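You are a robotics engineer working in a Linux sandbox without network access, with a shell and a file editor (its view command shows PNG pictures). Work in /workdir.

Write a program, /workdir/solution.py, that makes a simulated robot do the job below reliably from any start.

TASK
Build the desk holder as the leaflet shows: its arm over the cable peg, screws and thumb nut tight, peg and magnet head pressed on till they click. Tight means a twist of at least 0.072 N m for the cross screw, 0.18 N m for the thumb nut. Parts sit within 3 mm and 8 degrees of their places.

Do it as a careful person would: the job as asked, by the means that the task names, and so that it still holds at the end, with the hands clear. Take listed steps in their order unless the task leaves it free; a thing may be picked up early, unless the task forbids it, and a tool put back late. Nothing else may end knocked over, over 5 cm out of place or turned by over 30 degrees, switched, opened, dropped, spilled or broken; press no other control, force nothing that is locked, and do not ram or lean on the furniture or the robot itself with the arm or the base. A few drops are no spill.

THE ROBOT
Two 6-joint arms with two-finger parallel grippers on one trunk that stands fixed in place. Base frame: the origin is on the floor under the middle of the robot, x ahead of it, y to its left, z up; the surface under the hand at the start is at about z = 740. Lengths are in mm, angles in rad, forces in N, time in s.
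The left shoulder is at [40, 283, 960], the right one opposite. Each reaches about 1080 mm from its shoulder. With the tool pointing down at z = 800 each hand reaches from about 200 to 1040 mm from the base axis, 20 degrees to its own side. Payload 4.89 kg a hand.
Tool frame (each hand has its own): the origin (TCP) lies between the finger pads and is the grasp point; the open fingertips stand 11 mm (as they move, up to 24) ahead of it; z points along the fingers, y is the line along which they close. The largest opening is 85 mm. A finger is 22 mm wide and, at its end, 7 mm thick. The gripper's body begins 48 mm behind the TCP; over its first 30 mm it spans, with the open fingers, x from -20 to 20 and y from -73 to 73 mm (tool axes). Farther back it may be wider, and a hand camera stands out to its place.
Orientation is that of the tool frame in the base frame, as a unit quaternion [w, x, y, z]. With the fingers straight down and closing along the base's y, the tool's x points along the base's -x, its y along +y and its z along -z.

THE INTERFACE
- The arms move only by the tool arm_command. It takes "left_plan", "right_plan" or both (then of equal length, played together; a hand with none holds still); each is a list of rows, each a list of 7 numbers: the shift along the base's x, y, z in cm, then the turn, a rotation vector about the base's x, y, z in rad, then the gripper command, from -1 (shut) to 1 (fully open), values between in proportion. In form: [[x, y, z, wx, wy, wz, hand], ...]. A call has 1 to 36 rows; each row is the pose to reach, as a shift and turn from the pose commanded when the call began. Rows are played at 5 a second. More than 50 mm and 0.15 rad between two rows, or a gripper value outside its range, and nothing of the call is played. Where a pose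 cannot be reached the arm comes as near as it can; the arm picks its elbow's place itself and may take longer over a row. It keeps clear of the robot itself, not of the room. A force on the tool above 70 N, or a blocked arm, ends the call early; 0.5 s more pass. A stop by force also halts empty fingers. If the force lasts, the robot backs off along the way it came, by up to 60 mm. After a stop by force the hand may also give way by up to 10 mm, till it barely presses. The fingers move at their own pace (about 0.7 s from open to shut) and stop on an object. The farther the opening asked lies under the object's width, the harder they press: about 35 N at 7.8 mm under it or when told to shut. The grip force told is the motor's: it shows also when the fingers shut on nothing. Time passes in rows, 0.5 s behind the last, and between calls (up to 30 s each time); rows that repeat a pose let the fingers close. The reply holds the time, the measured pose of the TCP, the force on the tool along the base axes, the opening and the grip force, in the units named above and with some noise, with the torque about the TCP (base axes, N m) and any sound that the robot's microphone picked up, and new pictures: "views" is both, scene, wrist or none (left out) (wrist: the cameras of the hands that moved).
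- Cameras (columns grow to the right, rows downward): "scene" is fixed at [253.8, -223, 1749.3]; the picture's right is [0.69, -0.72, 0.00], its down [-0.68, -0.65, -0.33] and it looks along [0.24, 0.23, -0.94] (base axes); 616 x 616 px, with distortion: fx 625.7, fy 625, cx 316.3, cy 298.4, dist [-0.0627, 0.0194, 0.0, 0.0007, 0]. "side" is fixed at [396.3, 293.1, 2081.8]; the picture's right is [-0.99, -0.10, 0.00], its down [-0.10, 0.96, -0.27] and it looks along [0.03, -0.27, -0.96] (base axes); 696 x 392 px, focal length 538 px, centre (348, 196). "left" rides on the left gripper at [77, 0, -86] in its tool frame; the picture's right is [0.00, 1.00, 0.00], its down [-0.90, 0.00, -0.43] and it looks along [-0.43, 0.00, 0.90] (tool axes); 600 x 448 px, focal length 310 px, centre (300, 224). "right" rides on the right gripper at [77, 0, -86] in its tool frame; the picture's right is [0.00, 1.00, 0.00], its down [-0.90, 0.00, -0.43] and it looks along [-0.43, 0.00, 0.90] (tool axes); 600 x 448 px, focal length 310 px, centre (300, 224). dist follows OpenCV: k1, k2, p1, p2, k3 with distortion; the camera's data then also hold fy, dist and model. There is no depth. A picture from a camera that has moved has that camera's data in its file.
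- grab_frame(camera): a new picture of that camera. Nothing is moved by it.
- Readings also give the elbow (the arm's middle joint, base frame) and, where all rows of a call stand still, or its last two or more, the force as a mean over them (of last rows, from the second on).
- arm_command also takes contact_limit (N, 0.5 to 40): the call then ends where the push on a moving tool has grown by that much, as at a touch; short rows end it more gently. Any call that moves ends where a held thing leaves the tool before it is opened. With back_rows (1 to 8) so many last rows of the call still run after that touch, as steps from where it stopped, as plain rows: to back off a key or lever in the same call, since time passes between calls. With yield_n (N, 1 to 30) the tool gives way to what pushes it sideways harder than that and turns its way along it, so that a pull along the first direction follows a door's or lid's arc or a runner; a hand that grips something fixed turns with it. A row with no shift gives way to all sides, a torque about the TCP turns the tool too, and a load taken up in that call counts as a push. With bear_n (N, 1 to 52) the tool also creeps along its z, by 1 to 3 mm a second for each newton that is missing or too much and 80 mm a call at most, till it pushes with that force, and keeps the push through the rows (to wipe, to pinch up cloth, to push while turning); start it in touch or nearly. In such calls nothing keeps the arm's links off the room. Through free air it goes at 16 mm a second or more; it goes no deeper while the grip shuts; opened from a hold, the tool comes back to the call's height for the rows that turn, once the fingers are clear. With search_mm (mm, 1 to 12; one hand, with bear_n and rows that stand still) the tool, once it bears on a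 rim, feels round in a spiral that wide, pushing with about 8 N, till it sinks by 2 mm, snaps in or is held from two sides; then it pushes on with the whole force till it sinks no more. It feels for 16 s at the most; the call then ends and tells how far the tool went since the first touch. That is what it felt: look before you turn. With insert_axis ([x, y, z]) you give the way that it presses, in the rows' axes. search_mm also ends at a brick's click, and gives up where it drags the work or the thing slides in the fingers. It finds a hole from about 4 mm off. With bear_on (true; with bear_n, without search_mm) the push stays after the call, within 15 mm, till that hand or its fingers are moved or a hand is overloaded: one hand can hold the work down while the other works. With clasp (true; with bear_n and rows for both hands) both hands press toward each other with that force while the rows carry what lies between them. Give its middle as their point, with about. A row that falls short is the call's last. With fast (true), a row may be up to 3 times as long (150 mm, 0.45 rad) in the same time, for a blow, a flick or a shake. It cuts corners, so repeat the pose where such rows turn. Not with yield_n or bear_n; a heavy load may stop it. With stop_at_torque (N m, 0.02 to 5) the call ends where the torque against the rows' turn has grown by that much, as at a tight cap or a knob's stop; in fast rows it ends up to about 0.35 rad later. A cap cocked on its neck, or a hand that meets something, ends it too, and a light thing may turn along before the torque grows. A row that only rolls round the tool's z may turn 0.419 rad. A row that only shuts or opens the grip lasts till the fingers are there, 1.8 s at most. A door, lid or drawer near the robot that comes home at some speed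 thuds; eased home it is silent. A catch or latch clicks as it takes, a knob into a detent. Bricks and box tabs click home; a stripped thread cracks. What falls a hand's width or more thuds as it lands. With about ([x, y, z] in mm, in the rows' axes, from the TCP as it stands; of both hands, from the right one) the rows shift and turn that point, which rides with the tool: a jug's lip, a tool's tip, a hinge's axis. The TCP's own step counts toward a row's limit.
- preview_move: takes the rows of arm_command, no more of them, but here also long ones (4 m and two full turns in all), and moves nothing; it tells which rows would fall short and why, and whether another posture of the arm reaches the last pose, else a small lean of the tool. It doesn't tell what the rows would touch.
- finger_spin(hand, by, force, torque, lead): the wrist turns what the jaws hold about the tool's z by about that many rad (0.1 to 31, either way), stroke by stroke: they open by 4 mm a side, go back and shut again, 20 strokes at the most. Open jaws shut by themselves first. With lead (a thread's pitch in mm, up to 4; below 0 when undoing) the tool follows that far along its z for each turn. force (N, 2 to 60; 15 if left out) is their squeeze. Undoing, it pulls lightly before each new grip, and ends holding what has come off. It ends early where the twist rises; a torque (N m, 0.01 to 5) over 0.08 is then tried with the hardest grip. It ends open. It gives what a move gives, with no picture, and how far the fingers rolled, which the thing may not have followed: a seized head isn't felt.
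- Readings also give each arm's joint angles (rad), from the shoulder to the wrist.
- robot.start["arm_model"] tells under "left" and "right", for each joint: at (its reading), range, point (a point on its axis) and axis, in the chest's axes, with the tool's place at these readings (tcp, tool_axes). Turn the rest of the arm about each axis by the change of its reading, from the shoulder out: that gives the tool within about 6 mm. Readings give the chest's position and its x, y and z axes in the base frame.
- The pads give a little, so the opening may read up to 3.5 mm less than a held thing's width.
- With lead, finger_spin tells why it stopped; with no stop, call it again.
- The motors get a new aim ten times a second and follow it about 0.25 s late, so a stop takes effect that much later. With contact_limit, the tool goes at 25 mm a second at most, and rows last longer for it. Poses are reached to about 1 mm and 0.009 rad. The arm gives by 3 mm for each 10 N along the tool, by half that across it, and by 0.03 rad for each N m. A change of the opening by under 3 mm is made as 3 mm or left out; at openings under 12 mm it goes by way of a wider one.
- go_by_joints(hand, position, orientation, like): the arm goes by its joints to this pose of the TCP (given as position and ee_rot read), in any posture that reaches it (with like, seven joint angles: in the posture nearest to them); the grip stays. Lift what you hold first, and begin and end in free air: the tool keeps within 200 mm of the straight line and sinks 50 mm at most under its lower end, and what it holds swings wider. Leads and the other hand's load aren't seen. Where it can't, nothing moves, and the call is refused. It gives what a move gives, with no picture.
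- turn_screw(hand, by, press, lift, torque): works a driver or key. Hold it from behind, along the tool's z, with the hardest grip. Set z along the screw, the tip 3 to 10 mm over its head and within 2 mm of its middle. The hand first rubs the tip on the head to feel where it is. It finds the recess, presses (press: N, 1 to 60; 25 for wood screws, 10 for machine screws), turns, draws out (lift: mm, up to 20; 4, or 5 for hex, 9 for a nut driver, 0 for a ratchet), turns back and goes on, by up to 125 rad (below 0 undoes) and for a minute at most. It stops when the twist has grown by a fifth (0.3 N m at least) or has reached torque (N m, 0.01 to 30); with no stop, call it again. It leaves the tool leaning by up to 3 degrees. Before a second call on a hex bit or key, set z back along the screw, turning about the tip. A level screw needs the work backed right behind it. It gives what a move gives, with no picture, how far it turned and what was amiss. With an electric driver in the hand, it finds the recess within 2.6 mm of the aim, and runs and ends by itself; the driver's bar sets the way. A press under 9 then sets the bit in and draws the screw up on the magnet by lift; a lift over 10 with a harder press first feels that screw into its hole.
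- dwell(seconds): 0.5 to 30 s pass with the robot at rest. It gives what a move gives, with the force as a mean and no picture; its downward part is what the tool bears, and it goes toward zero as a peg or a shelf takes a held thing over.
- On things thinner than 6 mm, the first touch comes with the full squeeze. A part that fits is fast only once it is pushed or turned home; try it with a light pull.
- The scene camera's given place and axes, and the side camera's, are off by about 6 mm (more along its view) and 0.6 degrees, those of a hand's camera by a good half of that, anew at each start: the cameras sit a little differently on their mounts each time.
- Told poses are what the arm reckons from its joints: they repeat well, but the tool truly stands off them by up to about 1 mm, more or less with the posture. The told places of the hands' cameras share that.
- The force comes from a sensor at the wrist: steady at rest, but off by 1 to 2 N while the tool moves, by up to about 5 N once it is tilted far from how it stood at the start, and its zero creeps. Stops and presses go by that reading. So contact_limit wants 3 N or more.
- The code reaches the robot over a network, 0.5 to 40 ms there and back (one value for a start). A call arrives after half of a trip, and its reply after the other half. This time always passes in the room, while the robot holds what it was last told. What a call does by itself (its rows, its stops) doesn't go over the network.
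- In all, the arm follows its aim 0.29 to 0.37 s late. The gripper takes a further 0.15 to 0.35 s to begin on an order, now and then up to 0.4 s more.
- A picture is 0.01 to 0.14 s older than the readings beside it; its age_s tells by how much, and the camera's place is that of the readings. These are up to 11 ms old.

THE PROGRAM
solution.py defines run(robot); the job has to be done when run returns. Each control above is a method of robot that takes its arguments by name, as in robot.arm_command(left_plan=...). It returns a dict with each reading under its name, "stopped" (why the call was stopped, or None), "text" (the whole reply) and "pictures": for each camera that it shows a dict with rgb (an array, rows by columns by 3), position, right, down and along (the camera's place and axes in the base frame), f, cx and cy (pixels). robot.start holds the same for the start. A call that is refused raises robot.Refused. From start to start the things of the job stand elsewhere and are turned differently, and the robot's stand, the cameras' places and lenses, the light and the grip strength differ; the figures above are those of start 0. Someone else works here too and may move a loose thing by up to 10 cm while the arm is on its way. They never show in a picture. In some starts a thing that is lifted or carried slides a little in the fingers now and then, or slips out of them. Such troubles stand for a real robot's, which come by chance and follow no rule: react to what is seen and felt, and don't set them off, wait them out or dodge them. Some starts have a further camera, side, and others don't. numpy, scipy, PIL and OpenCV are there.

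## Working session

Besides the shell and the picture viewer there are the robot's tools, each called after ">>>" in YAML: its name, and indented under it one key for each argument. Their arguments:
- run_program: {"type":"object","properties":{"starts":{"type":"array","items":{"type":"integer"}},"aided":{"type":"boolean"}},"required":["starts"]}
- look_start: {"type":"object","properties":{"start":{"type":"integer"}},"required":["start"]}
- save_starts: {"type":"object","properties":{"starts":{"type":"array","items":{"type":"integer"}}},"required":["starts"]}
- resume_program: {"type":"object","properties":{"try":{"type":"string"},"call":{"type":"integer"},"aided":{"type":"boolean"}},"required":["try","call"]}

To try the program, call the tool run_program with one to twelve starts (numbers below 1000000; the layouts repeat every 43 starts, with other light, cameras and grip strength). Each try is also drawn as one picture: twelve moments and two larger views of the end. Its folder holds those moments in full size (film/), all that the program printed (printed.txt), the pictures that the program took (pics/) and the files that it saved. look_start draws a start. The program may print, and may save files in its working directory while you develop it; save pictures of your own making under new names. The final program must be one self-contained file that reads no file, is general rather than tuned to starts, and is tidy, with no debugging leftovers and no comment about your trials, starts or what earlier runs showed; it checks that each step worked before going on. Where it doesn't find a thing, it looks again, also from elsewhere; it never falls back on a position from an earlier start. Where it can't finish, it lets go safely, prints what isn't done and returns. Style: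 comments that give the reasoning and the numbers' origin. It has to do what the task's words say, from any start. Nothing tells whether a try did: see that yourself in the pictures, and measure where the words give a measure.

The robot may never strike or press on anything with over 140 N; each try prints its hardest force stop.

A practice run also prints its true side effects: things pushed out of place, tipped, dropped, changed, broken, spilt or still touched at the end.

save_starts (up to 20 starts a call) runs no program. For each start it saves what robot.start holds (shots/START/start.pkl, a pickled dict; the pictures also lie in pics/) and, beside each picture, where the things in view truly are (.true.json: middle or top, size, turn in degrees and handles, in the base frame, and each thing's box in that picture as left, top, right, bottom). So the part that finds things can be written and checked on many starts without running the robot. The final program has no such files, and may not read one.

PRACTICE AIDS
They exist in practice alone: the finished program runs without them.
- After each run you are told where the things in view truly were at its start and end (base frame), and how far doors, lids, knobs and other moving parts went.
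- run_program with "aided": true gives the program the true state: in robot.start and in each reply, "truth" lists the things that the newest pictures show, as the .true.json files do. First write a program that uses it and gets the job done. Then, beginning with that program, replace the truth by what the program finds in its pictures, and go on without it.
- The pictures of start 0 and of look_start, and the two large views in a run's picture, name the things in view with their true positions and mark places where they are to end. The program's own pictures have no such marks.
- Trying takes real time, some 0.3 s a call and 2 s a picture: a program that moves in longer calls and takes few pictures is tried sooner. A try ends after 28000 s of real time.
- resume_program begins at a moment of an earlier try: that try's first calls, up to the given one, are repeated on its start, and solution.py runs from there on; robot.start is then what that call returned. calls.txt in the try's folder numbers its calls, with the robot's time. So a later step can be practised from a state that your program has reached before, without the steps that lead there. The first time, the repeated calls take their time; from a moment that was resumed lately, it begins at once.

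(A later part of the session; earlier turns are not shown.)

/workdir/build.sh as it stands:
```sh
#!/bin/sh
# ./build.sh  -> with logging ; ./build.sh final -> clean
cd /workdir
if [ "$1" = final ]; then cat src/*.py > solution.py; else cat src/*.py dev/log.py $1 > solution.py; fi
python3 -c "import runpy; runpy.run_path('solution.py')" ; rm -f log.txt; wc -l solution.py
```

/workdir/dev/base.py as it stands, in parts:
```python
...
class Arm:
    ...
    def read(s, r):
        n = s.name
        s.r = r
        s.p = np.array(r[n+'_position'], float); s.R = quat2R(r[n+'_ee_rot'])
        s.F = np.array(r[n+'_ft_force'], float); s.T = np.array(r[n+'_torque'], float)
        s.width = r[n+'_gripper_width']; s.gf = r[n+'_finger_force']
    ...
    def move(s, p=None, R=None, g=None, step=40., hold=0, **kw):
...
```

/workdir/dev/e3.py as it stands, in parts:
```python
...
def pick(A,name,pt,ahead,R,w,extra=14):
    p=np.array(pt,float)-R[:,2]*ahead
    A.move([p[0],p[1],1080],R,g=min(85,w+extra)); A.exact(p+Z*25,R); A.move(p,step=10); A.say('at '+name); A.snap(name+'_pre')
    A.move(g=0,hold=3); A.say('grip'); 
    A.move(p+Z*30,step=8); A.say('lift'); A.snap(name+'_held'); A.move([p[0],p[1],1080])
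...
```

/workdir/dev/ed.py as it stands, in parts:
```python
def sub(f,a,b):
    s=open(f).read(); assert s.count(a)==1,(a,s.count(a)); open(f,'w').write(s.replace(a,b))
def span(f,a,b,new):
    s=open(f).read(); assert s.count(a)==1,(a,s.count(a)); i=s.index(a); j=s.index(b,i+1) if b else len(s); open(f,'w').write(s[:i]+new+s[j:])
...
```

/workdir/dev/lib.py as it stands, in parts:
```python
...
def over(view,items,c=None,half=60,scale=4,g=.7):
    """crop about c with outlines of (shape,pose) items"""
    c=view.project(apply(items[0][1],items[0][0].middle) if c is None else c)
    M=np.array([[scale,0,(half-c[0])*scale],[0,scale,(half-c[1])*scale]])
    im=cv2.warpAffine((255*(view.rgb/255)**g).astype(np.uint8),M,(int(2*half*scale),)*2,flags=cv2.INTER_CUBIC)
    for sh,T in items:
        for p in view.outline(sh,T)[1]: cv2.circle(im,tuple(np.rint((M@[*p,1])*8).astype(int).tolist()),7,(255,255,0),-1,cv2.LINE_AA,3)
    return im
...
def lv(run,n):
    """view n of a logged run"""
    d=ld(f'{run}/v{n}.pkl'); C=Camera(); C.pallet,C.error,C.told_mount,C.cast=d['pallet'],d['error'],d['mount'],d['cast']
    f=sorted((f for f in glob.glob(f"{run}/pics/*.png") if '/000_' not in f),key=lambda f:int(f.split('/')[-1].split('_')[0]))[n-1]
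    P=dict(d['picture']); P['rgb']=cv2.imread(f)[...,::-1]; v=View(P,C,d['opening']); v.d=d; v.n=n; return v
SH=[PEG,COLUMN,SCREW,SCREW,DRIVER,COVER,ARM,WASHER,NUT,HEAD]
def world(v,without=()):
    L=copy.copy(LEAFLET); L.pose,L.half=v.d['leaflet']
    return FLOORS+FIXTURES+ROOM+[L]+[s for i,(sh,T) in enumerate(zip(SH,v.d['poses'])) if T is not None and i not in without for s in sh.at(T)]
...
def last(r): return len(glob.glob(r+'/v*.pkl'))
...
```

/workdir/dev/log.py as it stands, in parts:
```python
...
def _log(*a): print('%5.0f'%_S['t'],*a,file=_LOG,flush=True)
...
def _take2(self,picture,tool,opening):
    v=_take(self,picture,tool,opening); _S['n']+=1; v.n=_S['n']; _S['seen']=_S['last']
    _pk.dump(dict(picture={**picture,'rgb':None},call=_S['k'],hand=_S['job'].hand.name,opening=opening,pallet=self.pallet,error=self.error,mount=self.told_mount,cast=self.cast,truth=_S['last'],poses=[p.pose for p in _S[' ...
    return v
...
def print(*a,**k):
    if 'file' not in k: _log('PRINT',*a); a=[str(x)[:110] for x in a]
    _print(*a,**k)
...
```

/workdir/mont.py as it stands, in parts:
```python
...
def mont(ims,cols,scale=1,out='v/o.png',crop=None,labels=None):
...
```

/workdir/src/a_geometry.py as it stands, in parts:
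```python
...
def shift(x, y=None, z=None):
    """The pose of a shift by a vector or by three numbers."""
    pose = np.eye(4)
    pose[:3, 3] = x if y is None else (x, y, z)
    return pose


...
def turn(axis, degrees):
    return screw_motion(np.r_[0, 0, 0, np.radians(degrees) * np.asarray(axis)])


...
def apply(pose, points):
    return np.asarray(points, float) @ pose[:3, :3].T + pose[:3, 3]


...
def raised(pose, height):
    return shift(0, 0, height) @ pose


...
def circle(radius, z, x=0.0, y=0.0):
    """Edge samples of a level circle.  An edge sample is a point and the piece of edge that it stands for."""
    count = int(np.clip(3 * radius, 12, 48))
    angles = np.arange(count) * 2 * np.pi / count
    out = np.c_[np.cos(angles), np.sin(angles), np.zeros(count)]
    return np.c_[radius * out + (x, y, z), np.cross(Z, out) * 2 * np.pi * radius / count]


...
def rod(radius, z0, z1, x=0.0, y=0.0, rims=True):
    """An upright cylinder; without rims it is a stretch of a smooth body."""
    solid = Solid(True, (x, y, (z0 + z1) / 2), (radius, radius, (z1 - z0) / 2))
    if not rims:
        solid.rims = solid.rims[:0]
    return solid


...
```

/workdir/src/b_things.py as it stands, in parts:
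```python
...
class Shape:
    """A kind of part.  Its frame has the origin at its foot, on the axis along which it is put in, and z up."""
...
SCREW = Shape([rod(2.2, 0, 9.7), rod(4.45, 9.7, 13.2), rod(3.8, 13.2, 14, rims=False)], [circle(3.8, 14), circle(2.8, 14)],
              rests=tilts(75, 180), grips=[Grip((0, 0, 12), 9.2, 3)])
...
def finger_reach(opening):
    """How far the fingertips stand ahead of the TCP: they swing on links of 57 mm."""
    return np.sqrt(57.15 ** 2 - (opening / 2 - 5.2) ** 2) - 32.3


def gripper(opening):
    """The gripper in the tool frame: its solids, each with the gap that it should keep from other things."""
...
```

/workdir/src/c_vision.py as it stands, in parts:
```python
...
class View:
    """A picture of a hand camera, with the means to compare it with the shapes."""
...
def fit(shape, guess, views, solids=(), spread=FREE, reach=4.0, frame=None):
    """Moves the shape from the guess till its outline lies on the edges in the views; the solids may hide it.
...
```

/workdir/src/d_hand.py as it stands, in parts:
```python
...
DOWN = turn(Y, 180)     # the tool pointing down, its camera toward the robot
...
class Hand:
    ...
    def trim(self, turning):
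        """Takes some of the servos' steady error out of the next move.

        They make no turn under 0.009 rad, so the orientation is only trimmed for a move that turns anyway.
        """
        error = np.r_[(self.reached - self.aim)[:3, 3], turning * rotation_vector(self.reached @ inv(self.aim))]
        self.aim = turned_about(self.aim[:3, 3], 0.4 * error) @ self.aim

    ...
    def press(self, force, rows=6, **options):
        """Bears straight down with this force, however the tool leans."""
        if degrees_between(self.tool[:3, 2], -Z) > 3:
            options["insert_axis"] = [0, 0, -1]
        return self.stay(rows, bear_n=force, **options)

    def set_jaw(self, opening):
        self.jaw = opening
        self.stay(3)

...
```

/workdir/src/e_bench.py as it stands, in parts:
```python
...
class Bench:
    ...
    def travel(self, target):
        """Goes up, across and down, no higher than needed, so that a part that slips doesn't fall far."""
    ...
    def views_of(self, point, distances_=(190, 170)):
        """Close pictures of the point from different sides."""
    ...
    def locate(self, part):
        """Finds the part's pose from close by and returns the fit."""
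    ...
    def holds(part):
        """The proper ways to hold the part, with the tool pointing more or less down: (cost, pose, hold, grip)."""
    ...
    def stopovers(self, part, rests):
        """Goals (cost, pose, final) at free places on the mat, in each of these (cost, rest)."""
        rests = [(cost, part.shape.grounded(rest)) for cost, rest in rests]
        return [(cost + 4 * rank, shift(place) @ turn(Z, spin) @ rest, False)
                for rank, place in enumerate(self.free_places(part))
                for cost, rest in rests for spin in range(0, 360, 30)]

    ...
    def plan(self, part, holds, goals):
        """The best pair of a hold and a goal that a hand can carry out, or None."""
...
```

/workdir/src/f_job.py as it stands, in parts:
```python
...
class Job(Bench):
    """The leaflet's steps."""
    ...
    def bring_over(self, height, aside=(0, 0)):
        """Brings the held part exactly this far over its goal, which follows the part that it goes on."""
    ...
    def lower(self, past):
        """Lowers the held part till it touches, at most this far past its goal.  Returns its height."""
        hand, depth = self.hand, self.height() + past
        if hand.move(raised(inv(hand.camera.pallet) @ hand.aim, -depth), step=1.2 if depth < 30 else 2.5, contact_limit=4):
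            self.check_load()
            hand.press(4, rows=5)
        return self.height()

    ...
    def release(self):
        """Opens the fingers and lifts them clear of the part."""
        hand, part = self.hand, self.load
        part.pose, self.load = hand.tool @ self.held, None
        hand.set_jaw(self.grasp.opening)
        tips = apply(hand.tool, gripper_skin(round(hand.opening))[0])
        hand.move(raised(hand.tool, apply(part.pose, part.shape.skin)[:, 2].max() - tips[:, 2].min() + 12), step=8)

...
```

```bash
cd /workdir; python3 dev/cyc.py 'runs/030_*' | cut -c1-900
```

```text
## runs/030_start13
268: v38(2,94,4 t75 s.40 e0.6) v41(2,95,4 t75 s.37 e0.9) [11>64 w9.2 a5.0] w8.8 L0.7 v45(-20,120,19 t0 s.53 e0.2) [25>25 w9.2 a-0.0 F] w8.8 OK
358: v48(-20,120,19 t0 s.53 e0.1) [25>25 w9.2 a-0.0 F] w8.8 OK
387: v51(-20,120,19 t0 s.58 e0.2) [25>25 w9.2 a-0.0 F] w8.8 OK
419: v56(30,78,4 t75 s.36 e1.8) v59(30,77,4 t75 s.38 e0.9) [0>0 w15.1 a-5.0] MISS4.4 - v74(94,109,4 t75 s.38 e0.3) v77(94,109,4 t75 s.42 e0.1) [30>45 w9.2 a-8.5] w8.8 L10.8 L1.3 v81(-20,120,19 t0 s.53 e1.2) [25>25 w9.2 a-0.0 F] w8.8 L0.3 v87(-20,170,19 t0 s.52 e0.1) [25>25 w9.2 a-0.0 F] w8.8 OK
645: v90(-20,170,19 t0 s.55 e0.1) [25>25 w9.2 a-0.0 F] w8.8 OK
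675: v93(-20,170,19 t0 s.51 e90.3 T76) [26>25 w9.2 a-0.0 F] MISS0.0 v96(-20,170,19 t0 s.52 e90.3 T76) [26>25 w9.2 a-0.0 F] MISS0.0 v99(-20,170,19 t0 s.48 e90.3 T76) [26>25 w9.2 a-0.0 F] MISS0.0 v102(-20,170,19 t0 s.50 e90.3 T76) [26>25 w9.2 a-0.0 F] MISS0.0 v105(-20,170,19 t0 s.53 e90.2 T76) [26>25 w9.2 a-0.0 F] MISS0.0 v108(-20,170,19 t0 s.53 e90.3 T76) [26>25 w9.2 a-0.0 F] MISS0.0 v111(-20,170,19 t0 s.52 e90.4 T76) [26>25 w9.2 a-0.0 F] MISS0.0 v114(-20,170,19 t0 s.55 e90.4 T76) [26>25 w9.2 a-0.0 F] MISS0.0 v117(-20,170,19 t0 s.49 e90.4 T76) [26>25 w9.2 a-0.0 F] MISS0.0 v120(-20,170,19 t0 s.53 e90.4 T76) [26>25 w9.2 a-0.0 F] MISS0.0 STOP
## runs/030_start32
389: v51(-12,108,4 t75 s.37 e5.1) v54(-18,106,4 t75 s.46 e0.6) [0>0 w9.1 a-5.0] w9.1 L-0.4 v58(20,110,4 t75 s.43 e0.5) v61(20,110,4 t75 s.42 e0.5) [10>64 w9.2 a5.0] w8.8 L0.5 v65(-20,120,19 t0 s.56 e0.7) [26>25 w9.2 a-0.0 F] w8.8 OK
536: v68(16,88,4 t75 s.47 e1.0) v71(16,89,4 t75 s.39 e0.3) [50>25 w9.2 a-8.5 F] w8.8 OK
579: - v76(52,94,4 t75 s.39 e0.7) v79(52,93,4 t75 s.40 e0.1) [10>64 w9.2 a5.0] w9.1 L0.6 v83(-20,120,19 t0 s.59 e0.7) [26>25 w9.2 a-0.0 F] w8.8 OK
673: - v90(-44,69,4 t75 s.46 e0.6) v93(-44,69,4 t75 s.41 e0.3) [57>18 w9.2 a-8.5 F] w8.8 L0.0 v99(-20,170,19 t0 s.61 e0.9) [25>25 w9.2 a-0.0 F] w8.8 OK
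796: - v104(28,66,10 t65 s.34 e12.9 T0) - [10>55 w9.2 a5.0] w8.8 L0.8 - STOP
## runs/030_start33
396: - v54(48,48,18 t160 s.40 e2.0 T0) v57(49,48,16 t180 s.35 e1.7) [0>0 w8.7 a8.5] w9.3 L-0.0 v61(84,129,4 t75 s.38 e5.5 T0) - [50>25 w9.2 a-8.5 F] w9.0 OK
526: - v69(40,68,11 t75 s.39 e1.3) v72(39,68,11 t75 s.43 e1.2) [33>45 w9.2 a-8.5] <there is no room for hand> v74(39,68,11 t75 s.43 e1.2) v77(40,69,11 t75 s.43 e1.3) [33>45 w9.2 a-8.5] <there is no room for hand> v79(39,68,11 t75 s.40 e1.2) v82(40,69,11 t75 s.44 e1.3) [33>45 w9.2 a-8.5] <there is no room for hand> - v86(39,68,12 t66 s.45 e1.9 T75) v89(39,68,11 t75 s.39 e1.0) [24>55 w9.2 a8.5] <there is no room for hand> v91(40,68,11 t75 s.40 e1.3) v94(39,68,11 t75 s.41 e1.2) [33>45 w9.2 a-8.5] <there is no room for hand> v96(39,69,11 t75 s.43 e1.3) v99(39,68,11 t75 s.42 e1.2) [33>45 w9.2 a-8.5] <there is no room for hand> v101(39,68,11 t75 s.38 e1.2) v104(40,69,11 t75 s.41 e1.3) [33>45 w9.2 a-8.5] <there is no room for hand> v106(39,68,11 t75 s.38 e1.1) v109(40,68,11 t75 s.42 e1.2) [24>55 w9.2 a8.5] <there is no room for hand> v111(39,68,11 t75 s.46 e1.4) v114(39,68,11 t75 s.44 e0.9) [18
## runs/030_start34
321: v40(2,101,4 t75 s.44 e1.3) v43(2,101,4 t75 s.41 e1.4) [50>25 w9.2 a-8.5 F] <there is no room for hand> v45(2,100,4 t75 s.35 e1.6) v48(2,101,4 t75 s.41 e1.3) [30>45 w9.2 a-8.5] w8.8 L1.0 v52(-20,120,19 t0 s.58 e1.3) [25>25 w9.2 a-0.0 F] w8.8 OK
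425: - v69(27,84,4 t75 s.35 e9.6 T113) - [9>64 w9.2 a8.5] w9.5 <held thing left tool> - v81(35,120,7 t180 s.59 e0.7 T180) v84(35,120,7 t180 s.47 e1.6 T180) [0>0 w8.7 a0.0] w3.5 L-0.1 v88(60,129,7 t180 s.62 e1.6 T180) v91(60,129,7 t180 s.53 e1.6 T180) <there is no room to grip scr> v93(72,135,4 t75 s.42 e2.1) v96(73,134,4 t75 s.37 e1.7) [50>25 w9.2 a-8.5 F] w8.8 OK
710: v99(63,135,4 t75 s.44 e1.4) v102(63,134,4 t75 s.38 e1.6) [20>55 w9.2 a8.5] w8.8 L0.6 v106(-20,120,19 t0 s.51 e1.3) [25>25 w9.2 a-0.0 F] w8.8 OK
799: v113(-20,170,19 t0 s.56 e1.4) [25>25 w9.2 a0.0 F] w8.8 OK
842: v116(-10,149,8 t4 s.59 e0.6) v119(-9,149,7 t2 s.65 e0.8) [23>25 w9.2 a-0.0 F] w8.8 OK
888: v122(65,-30,15 t16 s.43 e1.8 T0) v125(65,-29,16 t5 s.46 e0.9) [21>25 w9.2 a-5.0 F] w8.8 OK
934: - v130(20,-14,13 t75 s.41 e1.3) v133(24,-19,13 t75 s.34 e5.6) [0>0 w15.2 a-8.5] MISS0.0 v136(31,-18,13 t75 s.43 e1.2) v139(30,-18,13 t75 s.51 e1.3) <there is no room for hand> v141(30,-18,13 t75 s.53 e1.4) v144(30,-18,13 t75 s.51 e1.4) <there is no room for hand> v146(30,-18,13 t75 s.54 e1.4) v149(30,-18,13 t75 s.50 e1.4) <there is no room for hand> v151(30,-18,13 t75 s.51 e1.2) v154(30,-18,13 t75 s.50 e1.4) <there is no room for hand> - STOP
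## runs/030_start37
294: v38(65,29,15 t10 s.45 e0.3 T0) v41(65,30,15 t7 s.41 e0.7) [21>25 w9.2 a-5.0 F] <screw is no longer where it > v44(65,29,16 t2 s.41 e0.7) v47(65,29,16 t7 s.41 e0.9) [20>25 w9.2 a-5.0 F] w8.8 OK
369: v50(65,30,15 t15 s.42 e1.0 T0) v53(64,29,16 t15 s.43 e0.9 T0) [13>25 w9.2 a-0.0 F] w9.2 OK
414: - v58(101,30,11 t75 s.39 e1.1) v61(101,30,11 t75 s.42 e0.5) [0>0 w8.9 a-8.5] w3.6 L0.1 v65(120,131,4 t75 s.43 e0.6) v68(120,130,4 t75 s.51 e0.5) [20>55 w9.2 a8.5] w8.8 L0.2 v72(-20,120,19 t0 s.55 e0.3) [25>25 w9.2 a-0.0 F] w8.8 OK
571: v77(4,97,4 t75 s.45 e1.0) v80(4,98,4 t75 s.46 e0.3) [21>55 w9.2 a8.5] w8.8 L0.3 v84(-20,120,19 t0 s.54 e0.2) [25>25 w9.2 a-0.0 F] w8.8 L0.1 v90(-20,170,19 t0 s.55 e0.2) [25>25 w9.2 a0.0 F] w8.8 OK
722: v93(-4,126,7 t7 s.56 e0.8) v96(-4,125,7 t0 s.58 e0.4) [24>25 w9.2 a0.0 F] w8.8 OK
763: v99(-2,133,4 t75 s.43 e1.2) v102(-3,132,4 t75 s.42 e1.0) [0>0 w9.9 a0.0] w9.6 L0.3 v106(-60,130,4 t75 s.38 e1.1) v109(-60,131,4 t75 s.44 e1.1) [10>65 w9.2 a5.0] w8.8 L0.4 v113(-20,170,19 t0 s.54 e0.9) [25>25 w9.2 a0.0 F] w8.8 OK
909: - v122(29,110,4 t75 s.39 e0.4) v125(29,110,4 t75 s.43 e0.3) [57>18 w9.2 a-8.5 F] w8.8 OK
987: v128(15,109,7 t180 s.60 e0.6 T180) v131(15,108,7 t180 s.48 e0.5 T180) [0>0 w8.7 a0.0] w4.0 L0.1 v135(20,110,7 t180 s.57 e0.1 T180) v138(20,110,7 t180 s.47 e0.2 T180) <there is no room to grip scr> v140(26,120,2 t76 s.46 e1.8) v143(26,120,4 t75 s.37 e0.8) [50>25 w9.2 a-8.5 F] <there is no room for hand> v145(28,120,4 t75 s.36 e1.0) v148(26,120,4 t75 s.39 e0.7) [50>25 w9.2 a-8.5 F] <there is no room for hand> v150(26,121,4 t75 s.40 e0.9) v153(26,120,4 t75 s.37 e0.9) [50>25 w9.2 a-8.5 F] <there is no room for hand> v155(26,121,4 t75 s.36 e1.3) v158(26,120,4 t75 s.34 e0.9) [50>25 w9.2 a-8.5 F] w8.8 L-0.3 w55.6 OK
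## runs/030_start38
302: v40(4,111,4 t75 s.54 e1.0) v43(4,111,4 t75 s.45 e0.9) [10>65 w9.2 a8.5] <force on tool changed by as > v46(4,111,4 t75 s.49 e1.0) v49(4,111,4 t75 s.49 e1.0) [10>65 w9.2 a5.0] <force on tool changed by as > v52(3,111,4 t75 s.51 e1.1) v55(4,111,4 t75 s.46 e1.0) [10>65 w9.2 a5.0] <force on tool changed by as > v58(3,111,4 t75 s.50 e1.1) v61(4,111,4 t75 s.46 e0.9) [0>0 w9.2 a-0.0] <force on tool changed by as > v64(4,111,4 t75 s.46 e0.9) v67(4,111,4 t75 s.44 e0.9) [10>65 w9.2 a5.0] <force on tool changed by as > v70(3,111,4 t75 s.45 e1.3) v73(4,111,4 t75 s.46 e0.9) [0>0 w9.0 a-0.0] <force on tool changed by as > v76(4,111,4 t75 s.44 e0.9) v79(4,111,4 t75 s.46 e0.9) [0>0 w9.1 a0.0] <force on tool changed by as > v82(4,111,4 t75 s.52 e1.0) v85(4,111,4 t75 s.45 e0.9) [0>0 w9.1 a0.0] <force on tool changed by as > v88(4,111,4 t75 s.44 e0.9) v91(4,111,4 t75 s.45 e0.9) [10>65 w9.2 a5.0] <forc
```

```bash
cd /workdir; df -h . | tail -1; du -sh runs; cat lg; grep -n -A7 "plan \[screw\]" runs/030_start38/log.txt | sed -n 14,40p | cut -c1-260; echo; awk '$1>=796' runs/030_start32/log.txt | grep -v "feel\|preview\|home_in" | cut -c1-230 | head -40
```

```text
/dev/vda        252G  2.1G   80G   3% /
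403M	runs
#!/bin/bash
# lg RUN START FROM [N] [WIDTH] [EXCLUDE]
sed -n "/$3/,\$p" /workdir/runs/$1_start$2/log.txt | grep -v -E "home_in|PRINT|feel|survey|bear_n': 4|'touch'${6:+|$6}" | sed "s/arm_comma //; s/'contact_limit'/cl/; s/'insert_axis': \[0, 0, -1\]/ax/; s/ -> None//; s/stopped in row [0-9]* (\w* hand): //; s/-> plan //; s/ hand would fall short//; s/it sank and bears again, or is held from two sides/sank/" | cut -c1-${5:-170} | awk '{k=substr($0,7,40)} k!=p{print} {p=k}' | head -${4:-40}
85-  336 PRINT Starting over with fetch screw: stopped in row 2 (left hand): the force on the tool changed by as much as was asked; the commanded pose now lies on the row's line, as far along as the tool got shut 0.0
86-  342 inspect [screw] -> mid(4.0 110.6 3.9 t75.0 y-110.9) s0.49 v46 true(-20 170 19 t0)(4 111 3 t75)
87-  354 inspect [screw] -> mid(3.5 111.0 3.9 t75.0 y21.3) s0.49 v49 true(-20 170 19 t0)(4 111 3 t75)
88:  354 plan [screw] -> plan left pick[5 114 28 lean -9 4 spin -113] put[-31 101 29 lean 56 -33 spin -120] open23 grip[ 0  0 12]/3.0 w9.2 a5.0 final=0 v49
89-  368 feel [] -> [0.2  0.05] [  4.97 114.37  49.42]
90-  369    #297 arm_comma {'contact_limit': 6} p [490.5, 134.1, 792.1] F [-0.6, 0.7, 0.9] T 0.04 w 23.6 ['touch']
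91-  369 !! pick Retry stopped in row 2 (left hand): the force on the tool changed by as much as was asked; the commanded pose now lies on the row's line, as far along as the tool got v50 
92-  369 PRINT Starting over with fetch screw: stopped in row 2 (left hand): the force on the tool changed by as much as was asked; the commanded pose now lies on the row's line, as far along as the tool got shut 0.0
93-  377 inspect [screw] -> mid(3.4 110.9 3.9 t75.0 y21.0) s0.51 v52 true(-20 170 19 t0)(4 111 3 t75)
94-  388 inspect [screw] -> mid(3.7 111.1 3.9 t75.0 y20.7) s0.46 v55 true(-20 170 19 t0)(4 111 3 t75)
95:  388 plan [screw] -> plan left pick[5 114 28 lean -9 4 spin -113] put[-31 101 29 lean 56 -33 spin -120] open23 grip[ 0  0 12]/3.0 w9.2 a5.0 final=0 v55
96-  401 feel [] -> [0.02 0.05] [  4.77 114.26  49.22]
97-  402    #327 arm_comma {'contact_limit': 6} p [490.5, 133.9, 791.8] F [-0.6, 0.5, 0.4] T 0.05 w 22.8 ['touch']
98-  402 !! pick Retry stopped in row 2 (left hand): the force on the tool changed by as much as was asked; the commanded pose now lies on the row's line, as far along as the tool got v56 
99-  402 PRINT Starting over with fetch screw: stopped in row 2 (left hand): the force on the tool changed by as much as was asked; the commanded pose now lies on the row's line, as far along as the tool got shut 0.0
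100-  410 inspect [screw] -> mid(3.4 111.0 3.9 t75.0 y-111.5) s0.50 v58 true(-20 170 19 t0)(4 111 3 t75)
101-  421 inspect [screw] -> mid(4.0 110.7 3.9 t75.0 y72.1) s0.46 v61 true(-20 170 19 t0)(4 111 3 t75)
102:  421 plan [screw] -> None v61
103:  421 plan [screw] -> plan left pick[6 115 27 lean 0 0 spin 72] put[-56 93 27 lean 0 0 spin 42] open23 grip[ 0  0 12]/3.0 w9.2 a-0.0 final=0 v61
104-  431 feel [] -> [0.61 0.03] [  5.16 114.75  48.11]
105-  433    #356 arm_comma {'contact_limit': 6} p [490.3, 134.4, 792.1] F [-0.9, 0.7, 0.5] T 0.02 w 23.6 ['touch']
106-  433 !! pick Retry stopped in row 2 (left hand): the force on the tool changed by as much as was asked; the commanded pose now lies on the row's line, as far along as the tool got v62 
107-  433 PRINT Starting over with fetch screw: stopped in row 2 (left hand): the force on the tool changed by as much as was asked; the commanded pose now lies on the row's line, as far along as the tool got shut 0.0
108-  441 inspect [screw] -> mid(4.0 110.9 3.9 t75.0 y63.0) s0.46 v64 true(-20 170 19 t0)(4 111 3 t75)
109-  458 inspect [screw] -> mid(3.9 110.8 3.9 t75.0 y23.4) s0.44 v67 true(-20 170 19 t0)(4 111 3 t75)
110:  458 plan [screw] -> plan left pick[5 114 28 lean -9 4 spin -111] put[-31 101 29 lean 56 -33 spin -120] open23 grip[ 0  0 12]/3.0 w9.2 a5.0 final=0 v67
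111-  468 feel [] -> [0.76 0.03] [  5.74 114.04  49.84]

  796 INJECT screw [33 50 193 lean 17 14 spin -50]
  797 ===== drop screw2 #652 cpu 132
  797 ===== fetch screw #652 cpu 132
  802 inspect [screw] -> None v102 true(28 54 14 t0)(65 28 15 t0)
  802 candidates [screw] -> [fit(38.9 58.2 9.3 t75.0 y-153.6) s0.32 m32] v102
  814 inspect [screw] -> mid(28.1 66.3 10.1 t65.2 y-92.1) s0.34 v104 true(28 54 14 t0)(65 28 15 t0)
  827 inspect [screw] -> None v107 true(28 54 14 t0)(65 29 15 t0)
  827 plan [screw] -> plan left pick[28 63 35 lean 10 1 spin 90] put[1 170 32 lean 0 55 spin 0] open23 grip[ 0  0 12]/3.0 w9.2 a5.0 final=0 v107
  849 pick [screw] -> None v108 (28.6 72.1 7.2 t65.2 y87.9) w8.8
  857 check_hold v109 d [-0.   -0.05 -0.  ] [-0.  0. -0.] fit(-20.1 169.6 36.0 t0.3 y-0.1) s0.27 m6
  865    #704 arm_comma {'contact_limit': 4} p [385.9, 90.1, 784.9] F [1.7, 0.8, -0.7] T 0.02 w 8.8 ['touch']
  867    #705 arm_comma {'bear_n': 4, 'insert_axis': [0, 0, -1]} p [386.2, 90.2, 784.5] F [3.7, -0.2, 3.7] T 0.13 w 8.8 []
  867 lower [] -> 0.80 
  871 set_down [] -> None 
  877 inspect [screw] -> None v111 true(-18 170 24 t90)(65 29 15 t0)
  877 candidates [screw] -> [] v111
  886 inspect [screw] -> None v113 true(-18 170 24 t90)(65 29 15 t0)
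  898 candidates [screw] -> [fit(-140.6 -89.8 2.1 t75.0 y-178.9) s0.28 m10 fit(-13.9 170.8 20.5 t180.0 y-180.0) s0.28 m9] v117
  898 survey [0] -> None (302.6 6.4 118.2 t27.0 y8.0)
  914 inspect [screw] -> None v119 true(-18 170 24 t90)(65 29 15 t0)
  923 inspect [screw] -> None v121 true(-18 170 24 t90)(65 29 15 t0)
  932 inspect [screw] -> None v123 true(-18 170 24 t90)(65 29 15 t0)
  939 candidates [screw] -> [fit(-16.1 201.3 2.1 t75.0 y-52.0) s0.43 m32] v125
  950 inspect [screw] -> None v127 true(-18 170 24 t90)(65 29 15 t0)
  957 candidates [screw] -> [fit(-203.9 145.2 -6.2 t99.6 y82.4) s0.43 m24 fit(-210.3 165.4 -11.5 t63.4 y-45.6) s0.36 m13] v129
  969 inspect [screw] -> None v131 true(-18 170 24 t90)(65 29 15 t0)
  985 inspect [screw] -> None v133 true(-19 170 24 t90)(65 29 15 t0)
  995 candidates [screw] -> [fit(-33.9 241.0 2.1 t75.0 y-77.7) s0.44 m17 fit(58.8 -320.5 4.2 t84.3 y107.0) s0.31 m16] v135
 1004 inspect [screw] -> None v137 true(-19 170 24 t90)(65 29 15 t0)
 1014 inspect [screw] -> None v139 true(-19 170 24 t90)(65 29 15 t0)
 1029 candidates [screw] -> [] v143
 1029 survey [60] -> None (302.0 11.1 118.2 t27.0 y8.5)
 1041 inspect [screw] -> None v145 true(-19 170 24 t90)(65 29 15 t0)
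 1050 candidates [screw] -> [fit(-3.0 180.6 2.1 t75.0 y6.8) s0.42 m27] v147
 1060 inspect [screw] -> None v149 true(-19 170 24 t90)(65 29 15 t0)
 1066 candidates [screw] -> [] v151
 1079 candidates [screw] -> [fit(-193.7 47.2 -9.9 t75.0 y-149.7) s0.50 m13] v153
 1090 inspect [screw] -> None v155 true(-19 170 24 t90)(65 29 15 t0)
 1102 candidates [screw] -> [] v159
 1102 survey [-60] -> None (300.9 4.4 118.2 t27.0 y8.0)
```

```bash
cd /workdir; cat dev/mc.py dev/insp.py dev/ed.py; cat mont.py
```

```text
exec(open('/workdir/dev/lib.py').read())
rng=np.random.default_rng(int(sys.argv[1])); N=int(sys.argv[2])
R='runs/017_start0'
import re
views={m[1]:int(m[2]) for m in re.finditer(r'plan \[(.*?)\].* v(\d+)',open(R+'/log.txt').read())}
RESTS={'cable peg':tilts(0,90,90,180),'column':tilts(0,92,92)+[turn(X,106)],'screw':tilts(75,75,75,180),'screwdriver':tilts(85),'foot cover':[turn(X,a) for a in (0,0,90,180)],
 'arm':tilts(0,0,194)+rolls(90,-90),'washer':tilts(0),'thumb nut':tilts(0,0,90,180),'magnet head':tilts(0,0,180)}
def gt(c,o,s): raise Retry('NUDGE%d'%len(c))
for name in sys.argv[3:] or RESTS:
  for k in range(N):
    j,v=job_at(R,views[name]); p=[q for q in j.parts if q.name==name][-1]; others=j.solids(p)
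    while True:
        i=rng.integers(len(RESTS[name])); T=turn(Z,rng.uniform(0,360))@RESTS[name][i]
        c=np.array([20+rng.normal()*70,rng.normal()*110,0])
        T=shift(c-apply(T,p.shape.middle)*(1,1,0))@T; T=raised(T,ground_height(FLOORS+FIXTURES[:2],c[None])[0]-apply(T,p.shape.skin)[:,2].min())
        if abs(c[0])<190 and distances(others,apply(T,p.shape.skin)).min()>-.1: break
    p.pose=T; t=time.time(); out=[]
    for n in range(4):
        if not (x:=j.plan_fitting(p) or not n and j.plan_clearing(p)): 
            j.go_to_one_of=gt; 
            try: j.nudge(p)
            except Retry as e: out.append(str(e))
            break
        out.append('P'*(int(x.grip.give!=3.5))+'%d>%d'%(degrees_between((x.pose@x.hold)[:3,2],-Z),degrees_between((x.goal@x.hold)[:3,2],-Z)))
        if x.final: break
        p.pose=x.goal
    else: out.append('LOOP')
    print(name,i,show(T,p.shape),' '.join(out),'%.0fs'%(time.time()-t),flush=True)
# re-run every logged inspection and first survey against truth
exec(open('/workdir/dev/lib.py').read())
import re,os
for R in sum((sorted(glob.glob('runs/'+a)) for a in sys.argv[1:]),[]):
    L=open(R+'/log.txt').read(); out=[]
    m=re.search(r'candidates .* v(\d+)',L); n=int(m[1]); j,v=job_at(R,n+1); vs=[lv(R,k) for k in range(n-3,n+1)]
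    for w in vs: w.camera=vs[-1].camera; w.place()
    for p in j.parts: p.pose=p.home
    it=iter(vs); j.view_of=lambda *a:next(it); j.survey()
    def err(p,pose,vs):
        T=[apply(inv(w.camera.pallet),t['centre']) for w in vs for t in w.d['truth'] or [] if t['name'].endswith(p.name)]
        return min([norm(apply(pose,p.shape.middle)-t) for t in T],default=99)
    out.append('survey '+' '.join(p.name[-3:]+('-' if p.pose is None else '%.0f'%err(p,p.pose,vs)) for p in j.parts if p.home is None)+' |')
    for m in [] if os.environ.get("S") else re.finditer(r'inspect \[(.*?)\] -> (None|mid\((\S+) (\S+) .* t(\S+) .* s(\S+)) v(\d+)',L):
        n=int(m[7]); j,v=job_at(R,n); vs=[lv(R,n-1),v]
        ps=[q for q in j.parts if q.name==m[1] and q.pose is not None]
        if not ps: continue
        p=min(ps,key=lambda q:norm(v.project(apply(q.pose,q.shape.middle))-(300,170)))
        if p.is_home and m[2]!='None': continue
        f=j.inspect(p,vs)
        out.append('%s %s>%s'%(p.name[-3:],m[6] and 't%d%s'%(float(m[5]),m[6][1:]),f and 't%d%s e%.0f'%(degrees_between(f.pose[:3,2],Z),('%.2f'%f.share)[1:],err(p,f.pose,vs))))
    print(R[5:],'; '.join(out),flush=True)
def sub(f,a,b):
    s=open(f).read(); assert s.count(a)==1,(a,s.count(a)); open(f,'w').write(s.replace(a,b))
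def span(f,a,b,new):
    s=open(f).read(); assert s.count(a)==1,(a,s.count(a)); i=s.index(a); j=s.index(b,i+1) if b else len(s); open(f,'w').write(s[:i]+new+s[j:])
G,T,V,H,B,J=['/workdir/src/'+n+'.py' for n in ('a_geometry','b_things','c_vision','d_hand','e_bench','f_job')]
import sys,pickle,cv2,numpy as np
from PIL import Image
def load(f):
    return pickle.load(open(f,'rb'))['rgb'] if f.endswith('.pkl') else np.array(Image.open(f).convert('RGB'))
def mont(ims,cols,scale=1,out='v/o.png',crop=None,labels=None):
    ims=[load(f) if isinstance(f,str) else f for f in ims]
    if crop: ims=[i[crop[1]:crop[3],crop[0]:crop[2]] for i in ims]
    ims=[cv2.resize(np.ascontiguousarray(i),None,fx=scale,fy=scale,interpolation=cv2.INTER_CUBIC if scale>1 else cv2.INTER_AREA) for i in ims]
    h=max(i.shape[0] for i in ims); w=max(i.shape[1] for i in ims)
    W=np.zeros((h*((len(ims)+cols-1)//cols),w*cols,3),np.uint8)
    for k,i in enumerate(ims):
        if i.ndim==2: i=np.dstack([i]*3)
        if labels: i=i.copy(); cv2.putText(i,str(labels[k]),(3,14),0,0.5,(255,255,0),1)
        W[k//cols*h:k//cols*h+i.shape[0],k%cols*w:k%cols*w+i.shape[1]]=i
    Image.fromarray(W).save(out)
if __name__=='__main__':
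    a=sys.argv[1:]; crop=None
    if a[0].startswith('crop='): crop=list(map(int,a[0][5:].split(','))); a=a[1:]
    mont(a[2:],int(a[0]),float(a[1]),crop=crop,labels=[f.split('/')[-1] for f in a[2:]])
```

```bash
cd /workdir; python3 - <<'E'
exec(open('/workdir/dev/ed.py').read())
sub('dev/log.py',"picture={**picture,'rgb':None},","picture={**picture,'rgb':None},png=cv2.imencode('.png',picture['rgb'])[1],")
span('dev/lib.py',"    f=sorted((f for f in glob.glob(f\"{run}/pics","; v=View(P,C","    P=dict(d['picture']); P['rgb']=cv2.imdecode(d['png'],1) if 'png' in d else np.zeros((448,600,3),np.uint8)")
E
cat > dev/x5.py <<'E'

def _exp(self):
    s=self.screws[0]
    P=np.array([-20,120,20.])
    self.views_of(P,[240,165]); self.views_of(P,[115]*3)
    f=self.locate(s); plan=self.plan(s,self.holds(s),self.stopovers(s,[(0,np.eye(4))])); self.pick(s,plan,f.share)
    self.bring_over(6); self.lower(8); self.release()
    _log('EMPTY'); self.views_of(P,[240,165]); self.views_of(P,[115]*3)
    self.views_of(apply(s.pose,SCREW.middle),[115]*3)
    hand=self.hand; hand.set_jaw(0)
    at=lambda x,y,z,spin=90:shift(x,y,z+finger_reach(0))@turn(Z,spin)@DOWN
    spin=90*hand.side
    self.travel(at(-20,120,40,spin))
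    for dx in (0,9,10.5,12,13.5,15,17):
        hand.move(at(-20-dx,120,28,spin)); hand.trim(False); hand.move(at(-20-dx,120,26,spin))
        st=hand.move(at(-20-dx,120,-2,spin),step=1,contact_limit=3)
        if st: hand.press(3,rows=5)
        _log('PROBE',dx,bool(st),apply(hand.tool,(0,0,finger_reach(0))),hand.force)
        hand.move(at(-20-dx,120,28,spin))
def _st2(self): return [('ready',self.get_ready),('exp',lambda:_exp(self))]
Job.steps=_st2
E
./build.sh dev/x5.py
```

```text
2045 solution.py
```

>>> run_program:
  starts: [38]
  aided: true

```text
start 38: the program ran to its end; ended at 209 s after 161 calls; force stops 0; side effects: none; picture: runs/032_start38/film.png
truly, at the start (base frame, mm): flanged column middle [427.0, 25.0, 815.0], turned 60.0 degrees; foot cover middle [342.0, 169.0, 759.0], turned 29.0 degrees; holder arm middle [560.0, -110.0, 773.0], turned -90.0 degrees; nylon washer middle [445.0, -110.0, 762.0], turned -90.0 degrees; thumb nut middle [612.0, -47.0, 759.0], turned 136.0 degrees; magnet head middle [364.0, -95.0, 761.0], turned -87.0 degrees; cable peg middle [572.0, 200.0, 764.0], turned -79.0 degrees; cross screwdriver middle [503.0, 278.0, 854.0], turned 81.0 degrees; red-sealed box middle [656.0, 483.0, 807.0], turned -90.0 degrees; blue-sealed box middle [714.0, 485.0, 807.0], turned -90.0 degrees; orange-sealed box middle [772.0, 483.0, 807.0], turned -90.0 degrees; green-sealed box middle [598.0, 485.0, 807.0], turned -90.0 degrees; ribbed foam stand middle [685.0, 485.0, 757.0], turned -90.0 degrees; desk holder leaflet middle [810.0, -14.0, 873.0], turned -86.0 degrees; weighted base middle [525.0, 20.0, 758.0], turned -90.0 degrees; desk holder pallet middle [485.0, 20.0, 781.0], turned -90.0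 degrees
truly, at the end (base frame, mm): flanged column middle [427.0, 25.0, 815.0], turned 60.0 degrees; foot cover middle [342.0, 169.0, 759.0], turned 29.0 degrees; holder arm middle [560.0, -110.0, 773.0], turned -90.0 degrees; nylon washer middle [445.0, -110.0, 762.0], turned -90.0 degrees; thumb nut middle [612.0, -47.0, 759.0], turned 136.0 degrees; magnet head middle [364.0, -95.0, 761.0], turned -88.0 degrees; cable peg middle [572.0, 200.0, 764.0], turned -79.0 degrees; green-sealed box middle [598.0, 485.0, 807.0], turned -90.0 degrees; red-sealed box middle [656.0, 483.0, 807.0], turned -90.0 degrees; export carton back bottom flap middle [596.0, 735.0, 751.0], turned to 0.0 degrees (shut 90.0, open 0.0); blue-sealed box middle [714.0, 485.0, 807.0], turned -90.0 degrees; cross screwdriver middle [503.0, 278.0, 854.0], turned 81.0 degrees
truly, parts that move: export carton back bottom flap turns from 90 (shut) to 0 (open) degrees: 0 at the start, 0 to 0 on the way, 0 at the end
The desk holder is built.
```

```bash
cd /workdir; grep -E "PROBE|EMPTY|inspect|pick|lower" runs/032_start38/log.txt | cut -c1-200; python3 - <<'E'
exec(open('/workdir/dev/lib.py').read())
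R='runs/032_start38'; n=last(R); print(n)
vs=[lv(R,k) for k in range(n-15,n+1)]
ims=[over(v,[],np.array([-20,120,14.]),half=45,scale=3.3) for v in vs[:5]+vs[8:13]]
mont(ims,5)
E
```

```text
   79 inspect [screw] -> mid(-19.9 120.1 19.0 t0.0 y0.0) s0.54 v16 true(-20 171 20 t0)(-20 121 20 t0)
   79 plan [screw] -> plan right pick[-20 120 46 lean 0 0 spin 90] put[40 110 34 lean 0 0 spin 90] open23 grip[ 0  0 12]/3.0 w9.2 a0.0 final=0 v16
   92 pick [screw] -> None v17 (-19.8 120.3 12.0 t0.0 y90.0) w8.4
  107 lower [] -> -0.16 
  110 EMPTY
  153 PROBE 0 True [-20.13 119.71  21.57] [-0.58  0.02  2.74]
  160 PROBE 9 True [-28.66 120.24  20.99] [-0.84 -0.44  2.59]
  168 PROBE 10.5 True [-30.7  119.99  15.79] [-0.72 -0.22  2.88]
  176 PROBE 12 True [-31.63 120.04  15.89] [-0.54 -0.69  2.68]
  184 PROBE 13.5 True [-33.98 120.82  15.49] [-0.9 -0.3  2.9]
  192 PROBE 15 True [-35.67 120.02  11.49] [-2.07 -0.34  2.61]
  204 PROBE 17 True [-35.89 119.87  -0.51] [-0.59 -0.07  2.94]
26
```

View /workdir/v/o.png

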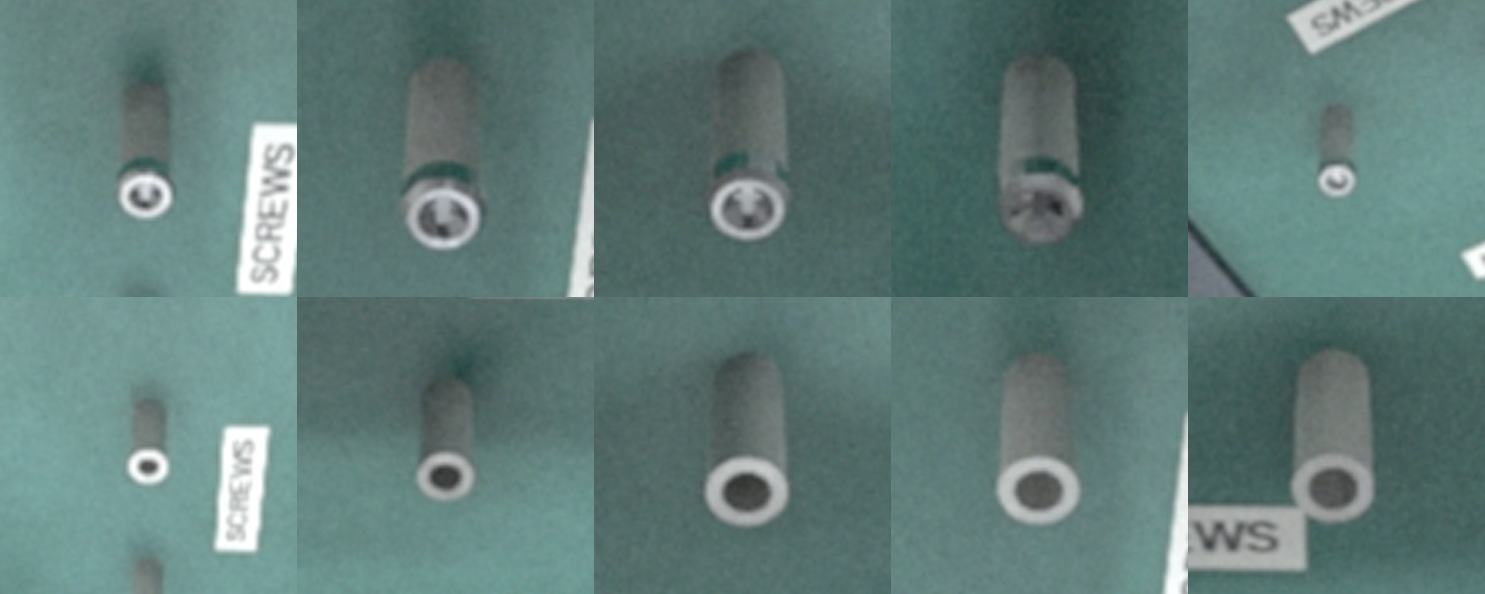

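```bash
cd /workdir; python3 - <<'E'
exec(open('/workdir/dev/lib.py').read())
R='runs/032_start38'
ims=[]
for k in (17,18):
    v=lv(R,k); sh=Shape([s for s,_ in gripper(v.opening)[4:]])
    v.hand=[]
    ims.append(over(v,[(sh,v.tool)],apply(v.tool,(0,0,5)),half=90,scale=4.2,g=.5))
mont(ims,2)
E
```

```text
(no output)
```

View /workdir/v/o.png

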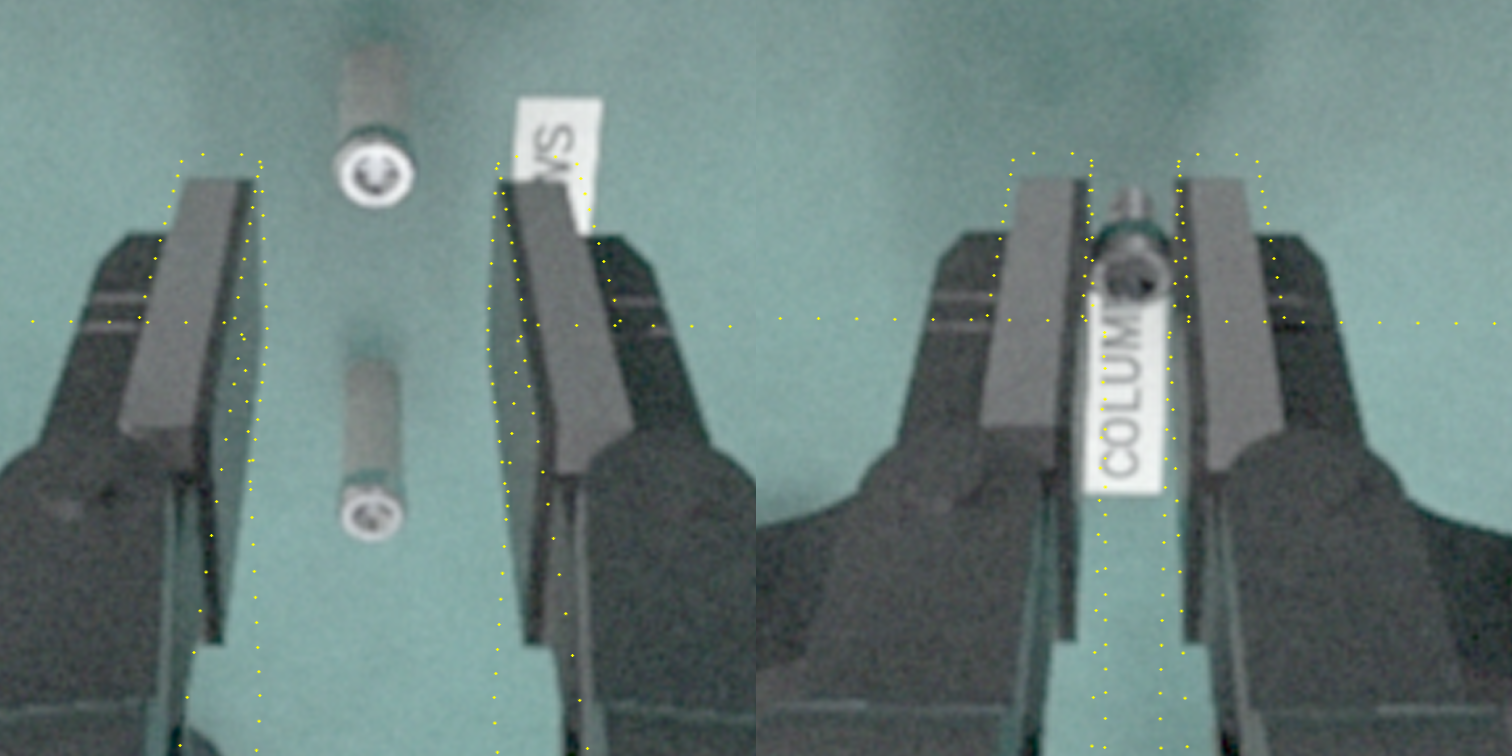

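```bash
cd /workdir; cat > /tmp/t.py <<'E'
exec(open('/workdir/dev/lib.py').read())
R='runs/032_start38'
home=shift(-20,120,12)
MOUTH=Shape([rod(4.5,21.5,22)],[circle(2.7,22)])
for name,ks in (('full',(10,11)),('full',(15,16)),('full',(12,13,14)),('full',(17,)),('empty',(19,20)),('empty',(21,22,23))):
    vs=[lv(R,k) for k in ks]; S=world(vs[0],[2])
    a=fit(SCREW,home,vs,S,(.2,.2,0,0,0,.05),frame=home)
    b=fit(SCREW,raised(home,-4),vs,[],(.2,.2,0,0,0,.05))
    b2=fit(SCREW,home,vs,[],(.2,.2,0,0,0,.05))
    c=fit(MOUTH,shift(-20,120,0),vs,[],(.2,.2,0,0,0,.05))
    print(name,ks,'screw %.2f  lowered %.2f/%.2f  mouth %.2f'%(a.share,b.share,b2.share,c.share))
E
python3 /tmp/t.py
```

```text
full (10, 11) screw 0.54  lowered 0.21/0.48  mouth 0.26
full (15, 16) screw 0.54  lowered 0.22/0.50  mouth 0.28
full (12, 13, 14) screw 0.41  lowered 0.19/0.37  mouth 0.24
full (17,) screw 0.57  lowered 0.27/0.52  mouth 0.34
empty (19, 20) screw 0.37  lowered 0.38/0.34  mouth 0.77
empty (21, 22, 23) screw 0.25  lowered 0.35/0.23  mouth 0.64
```

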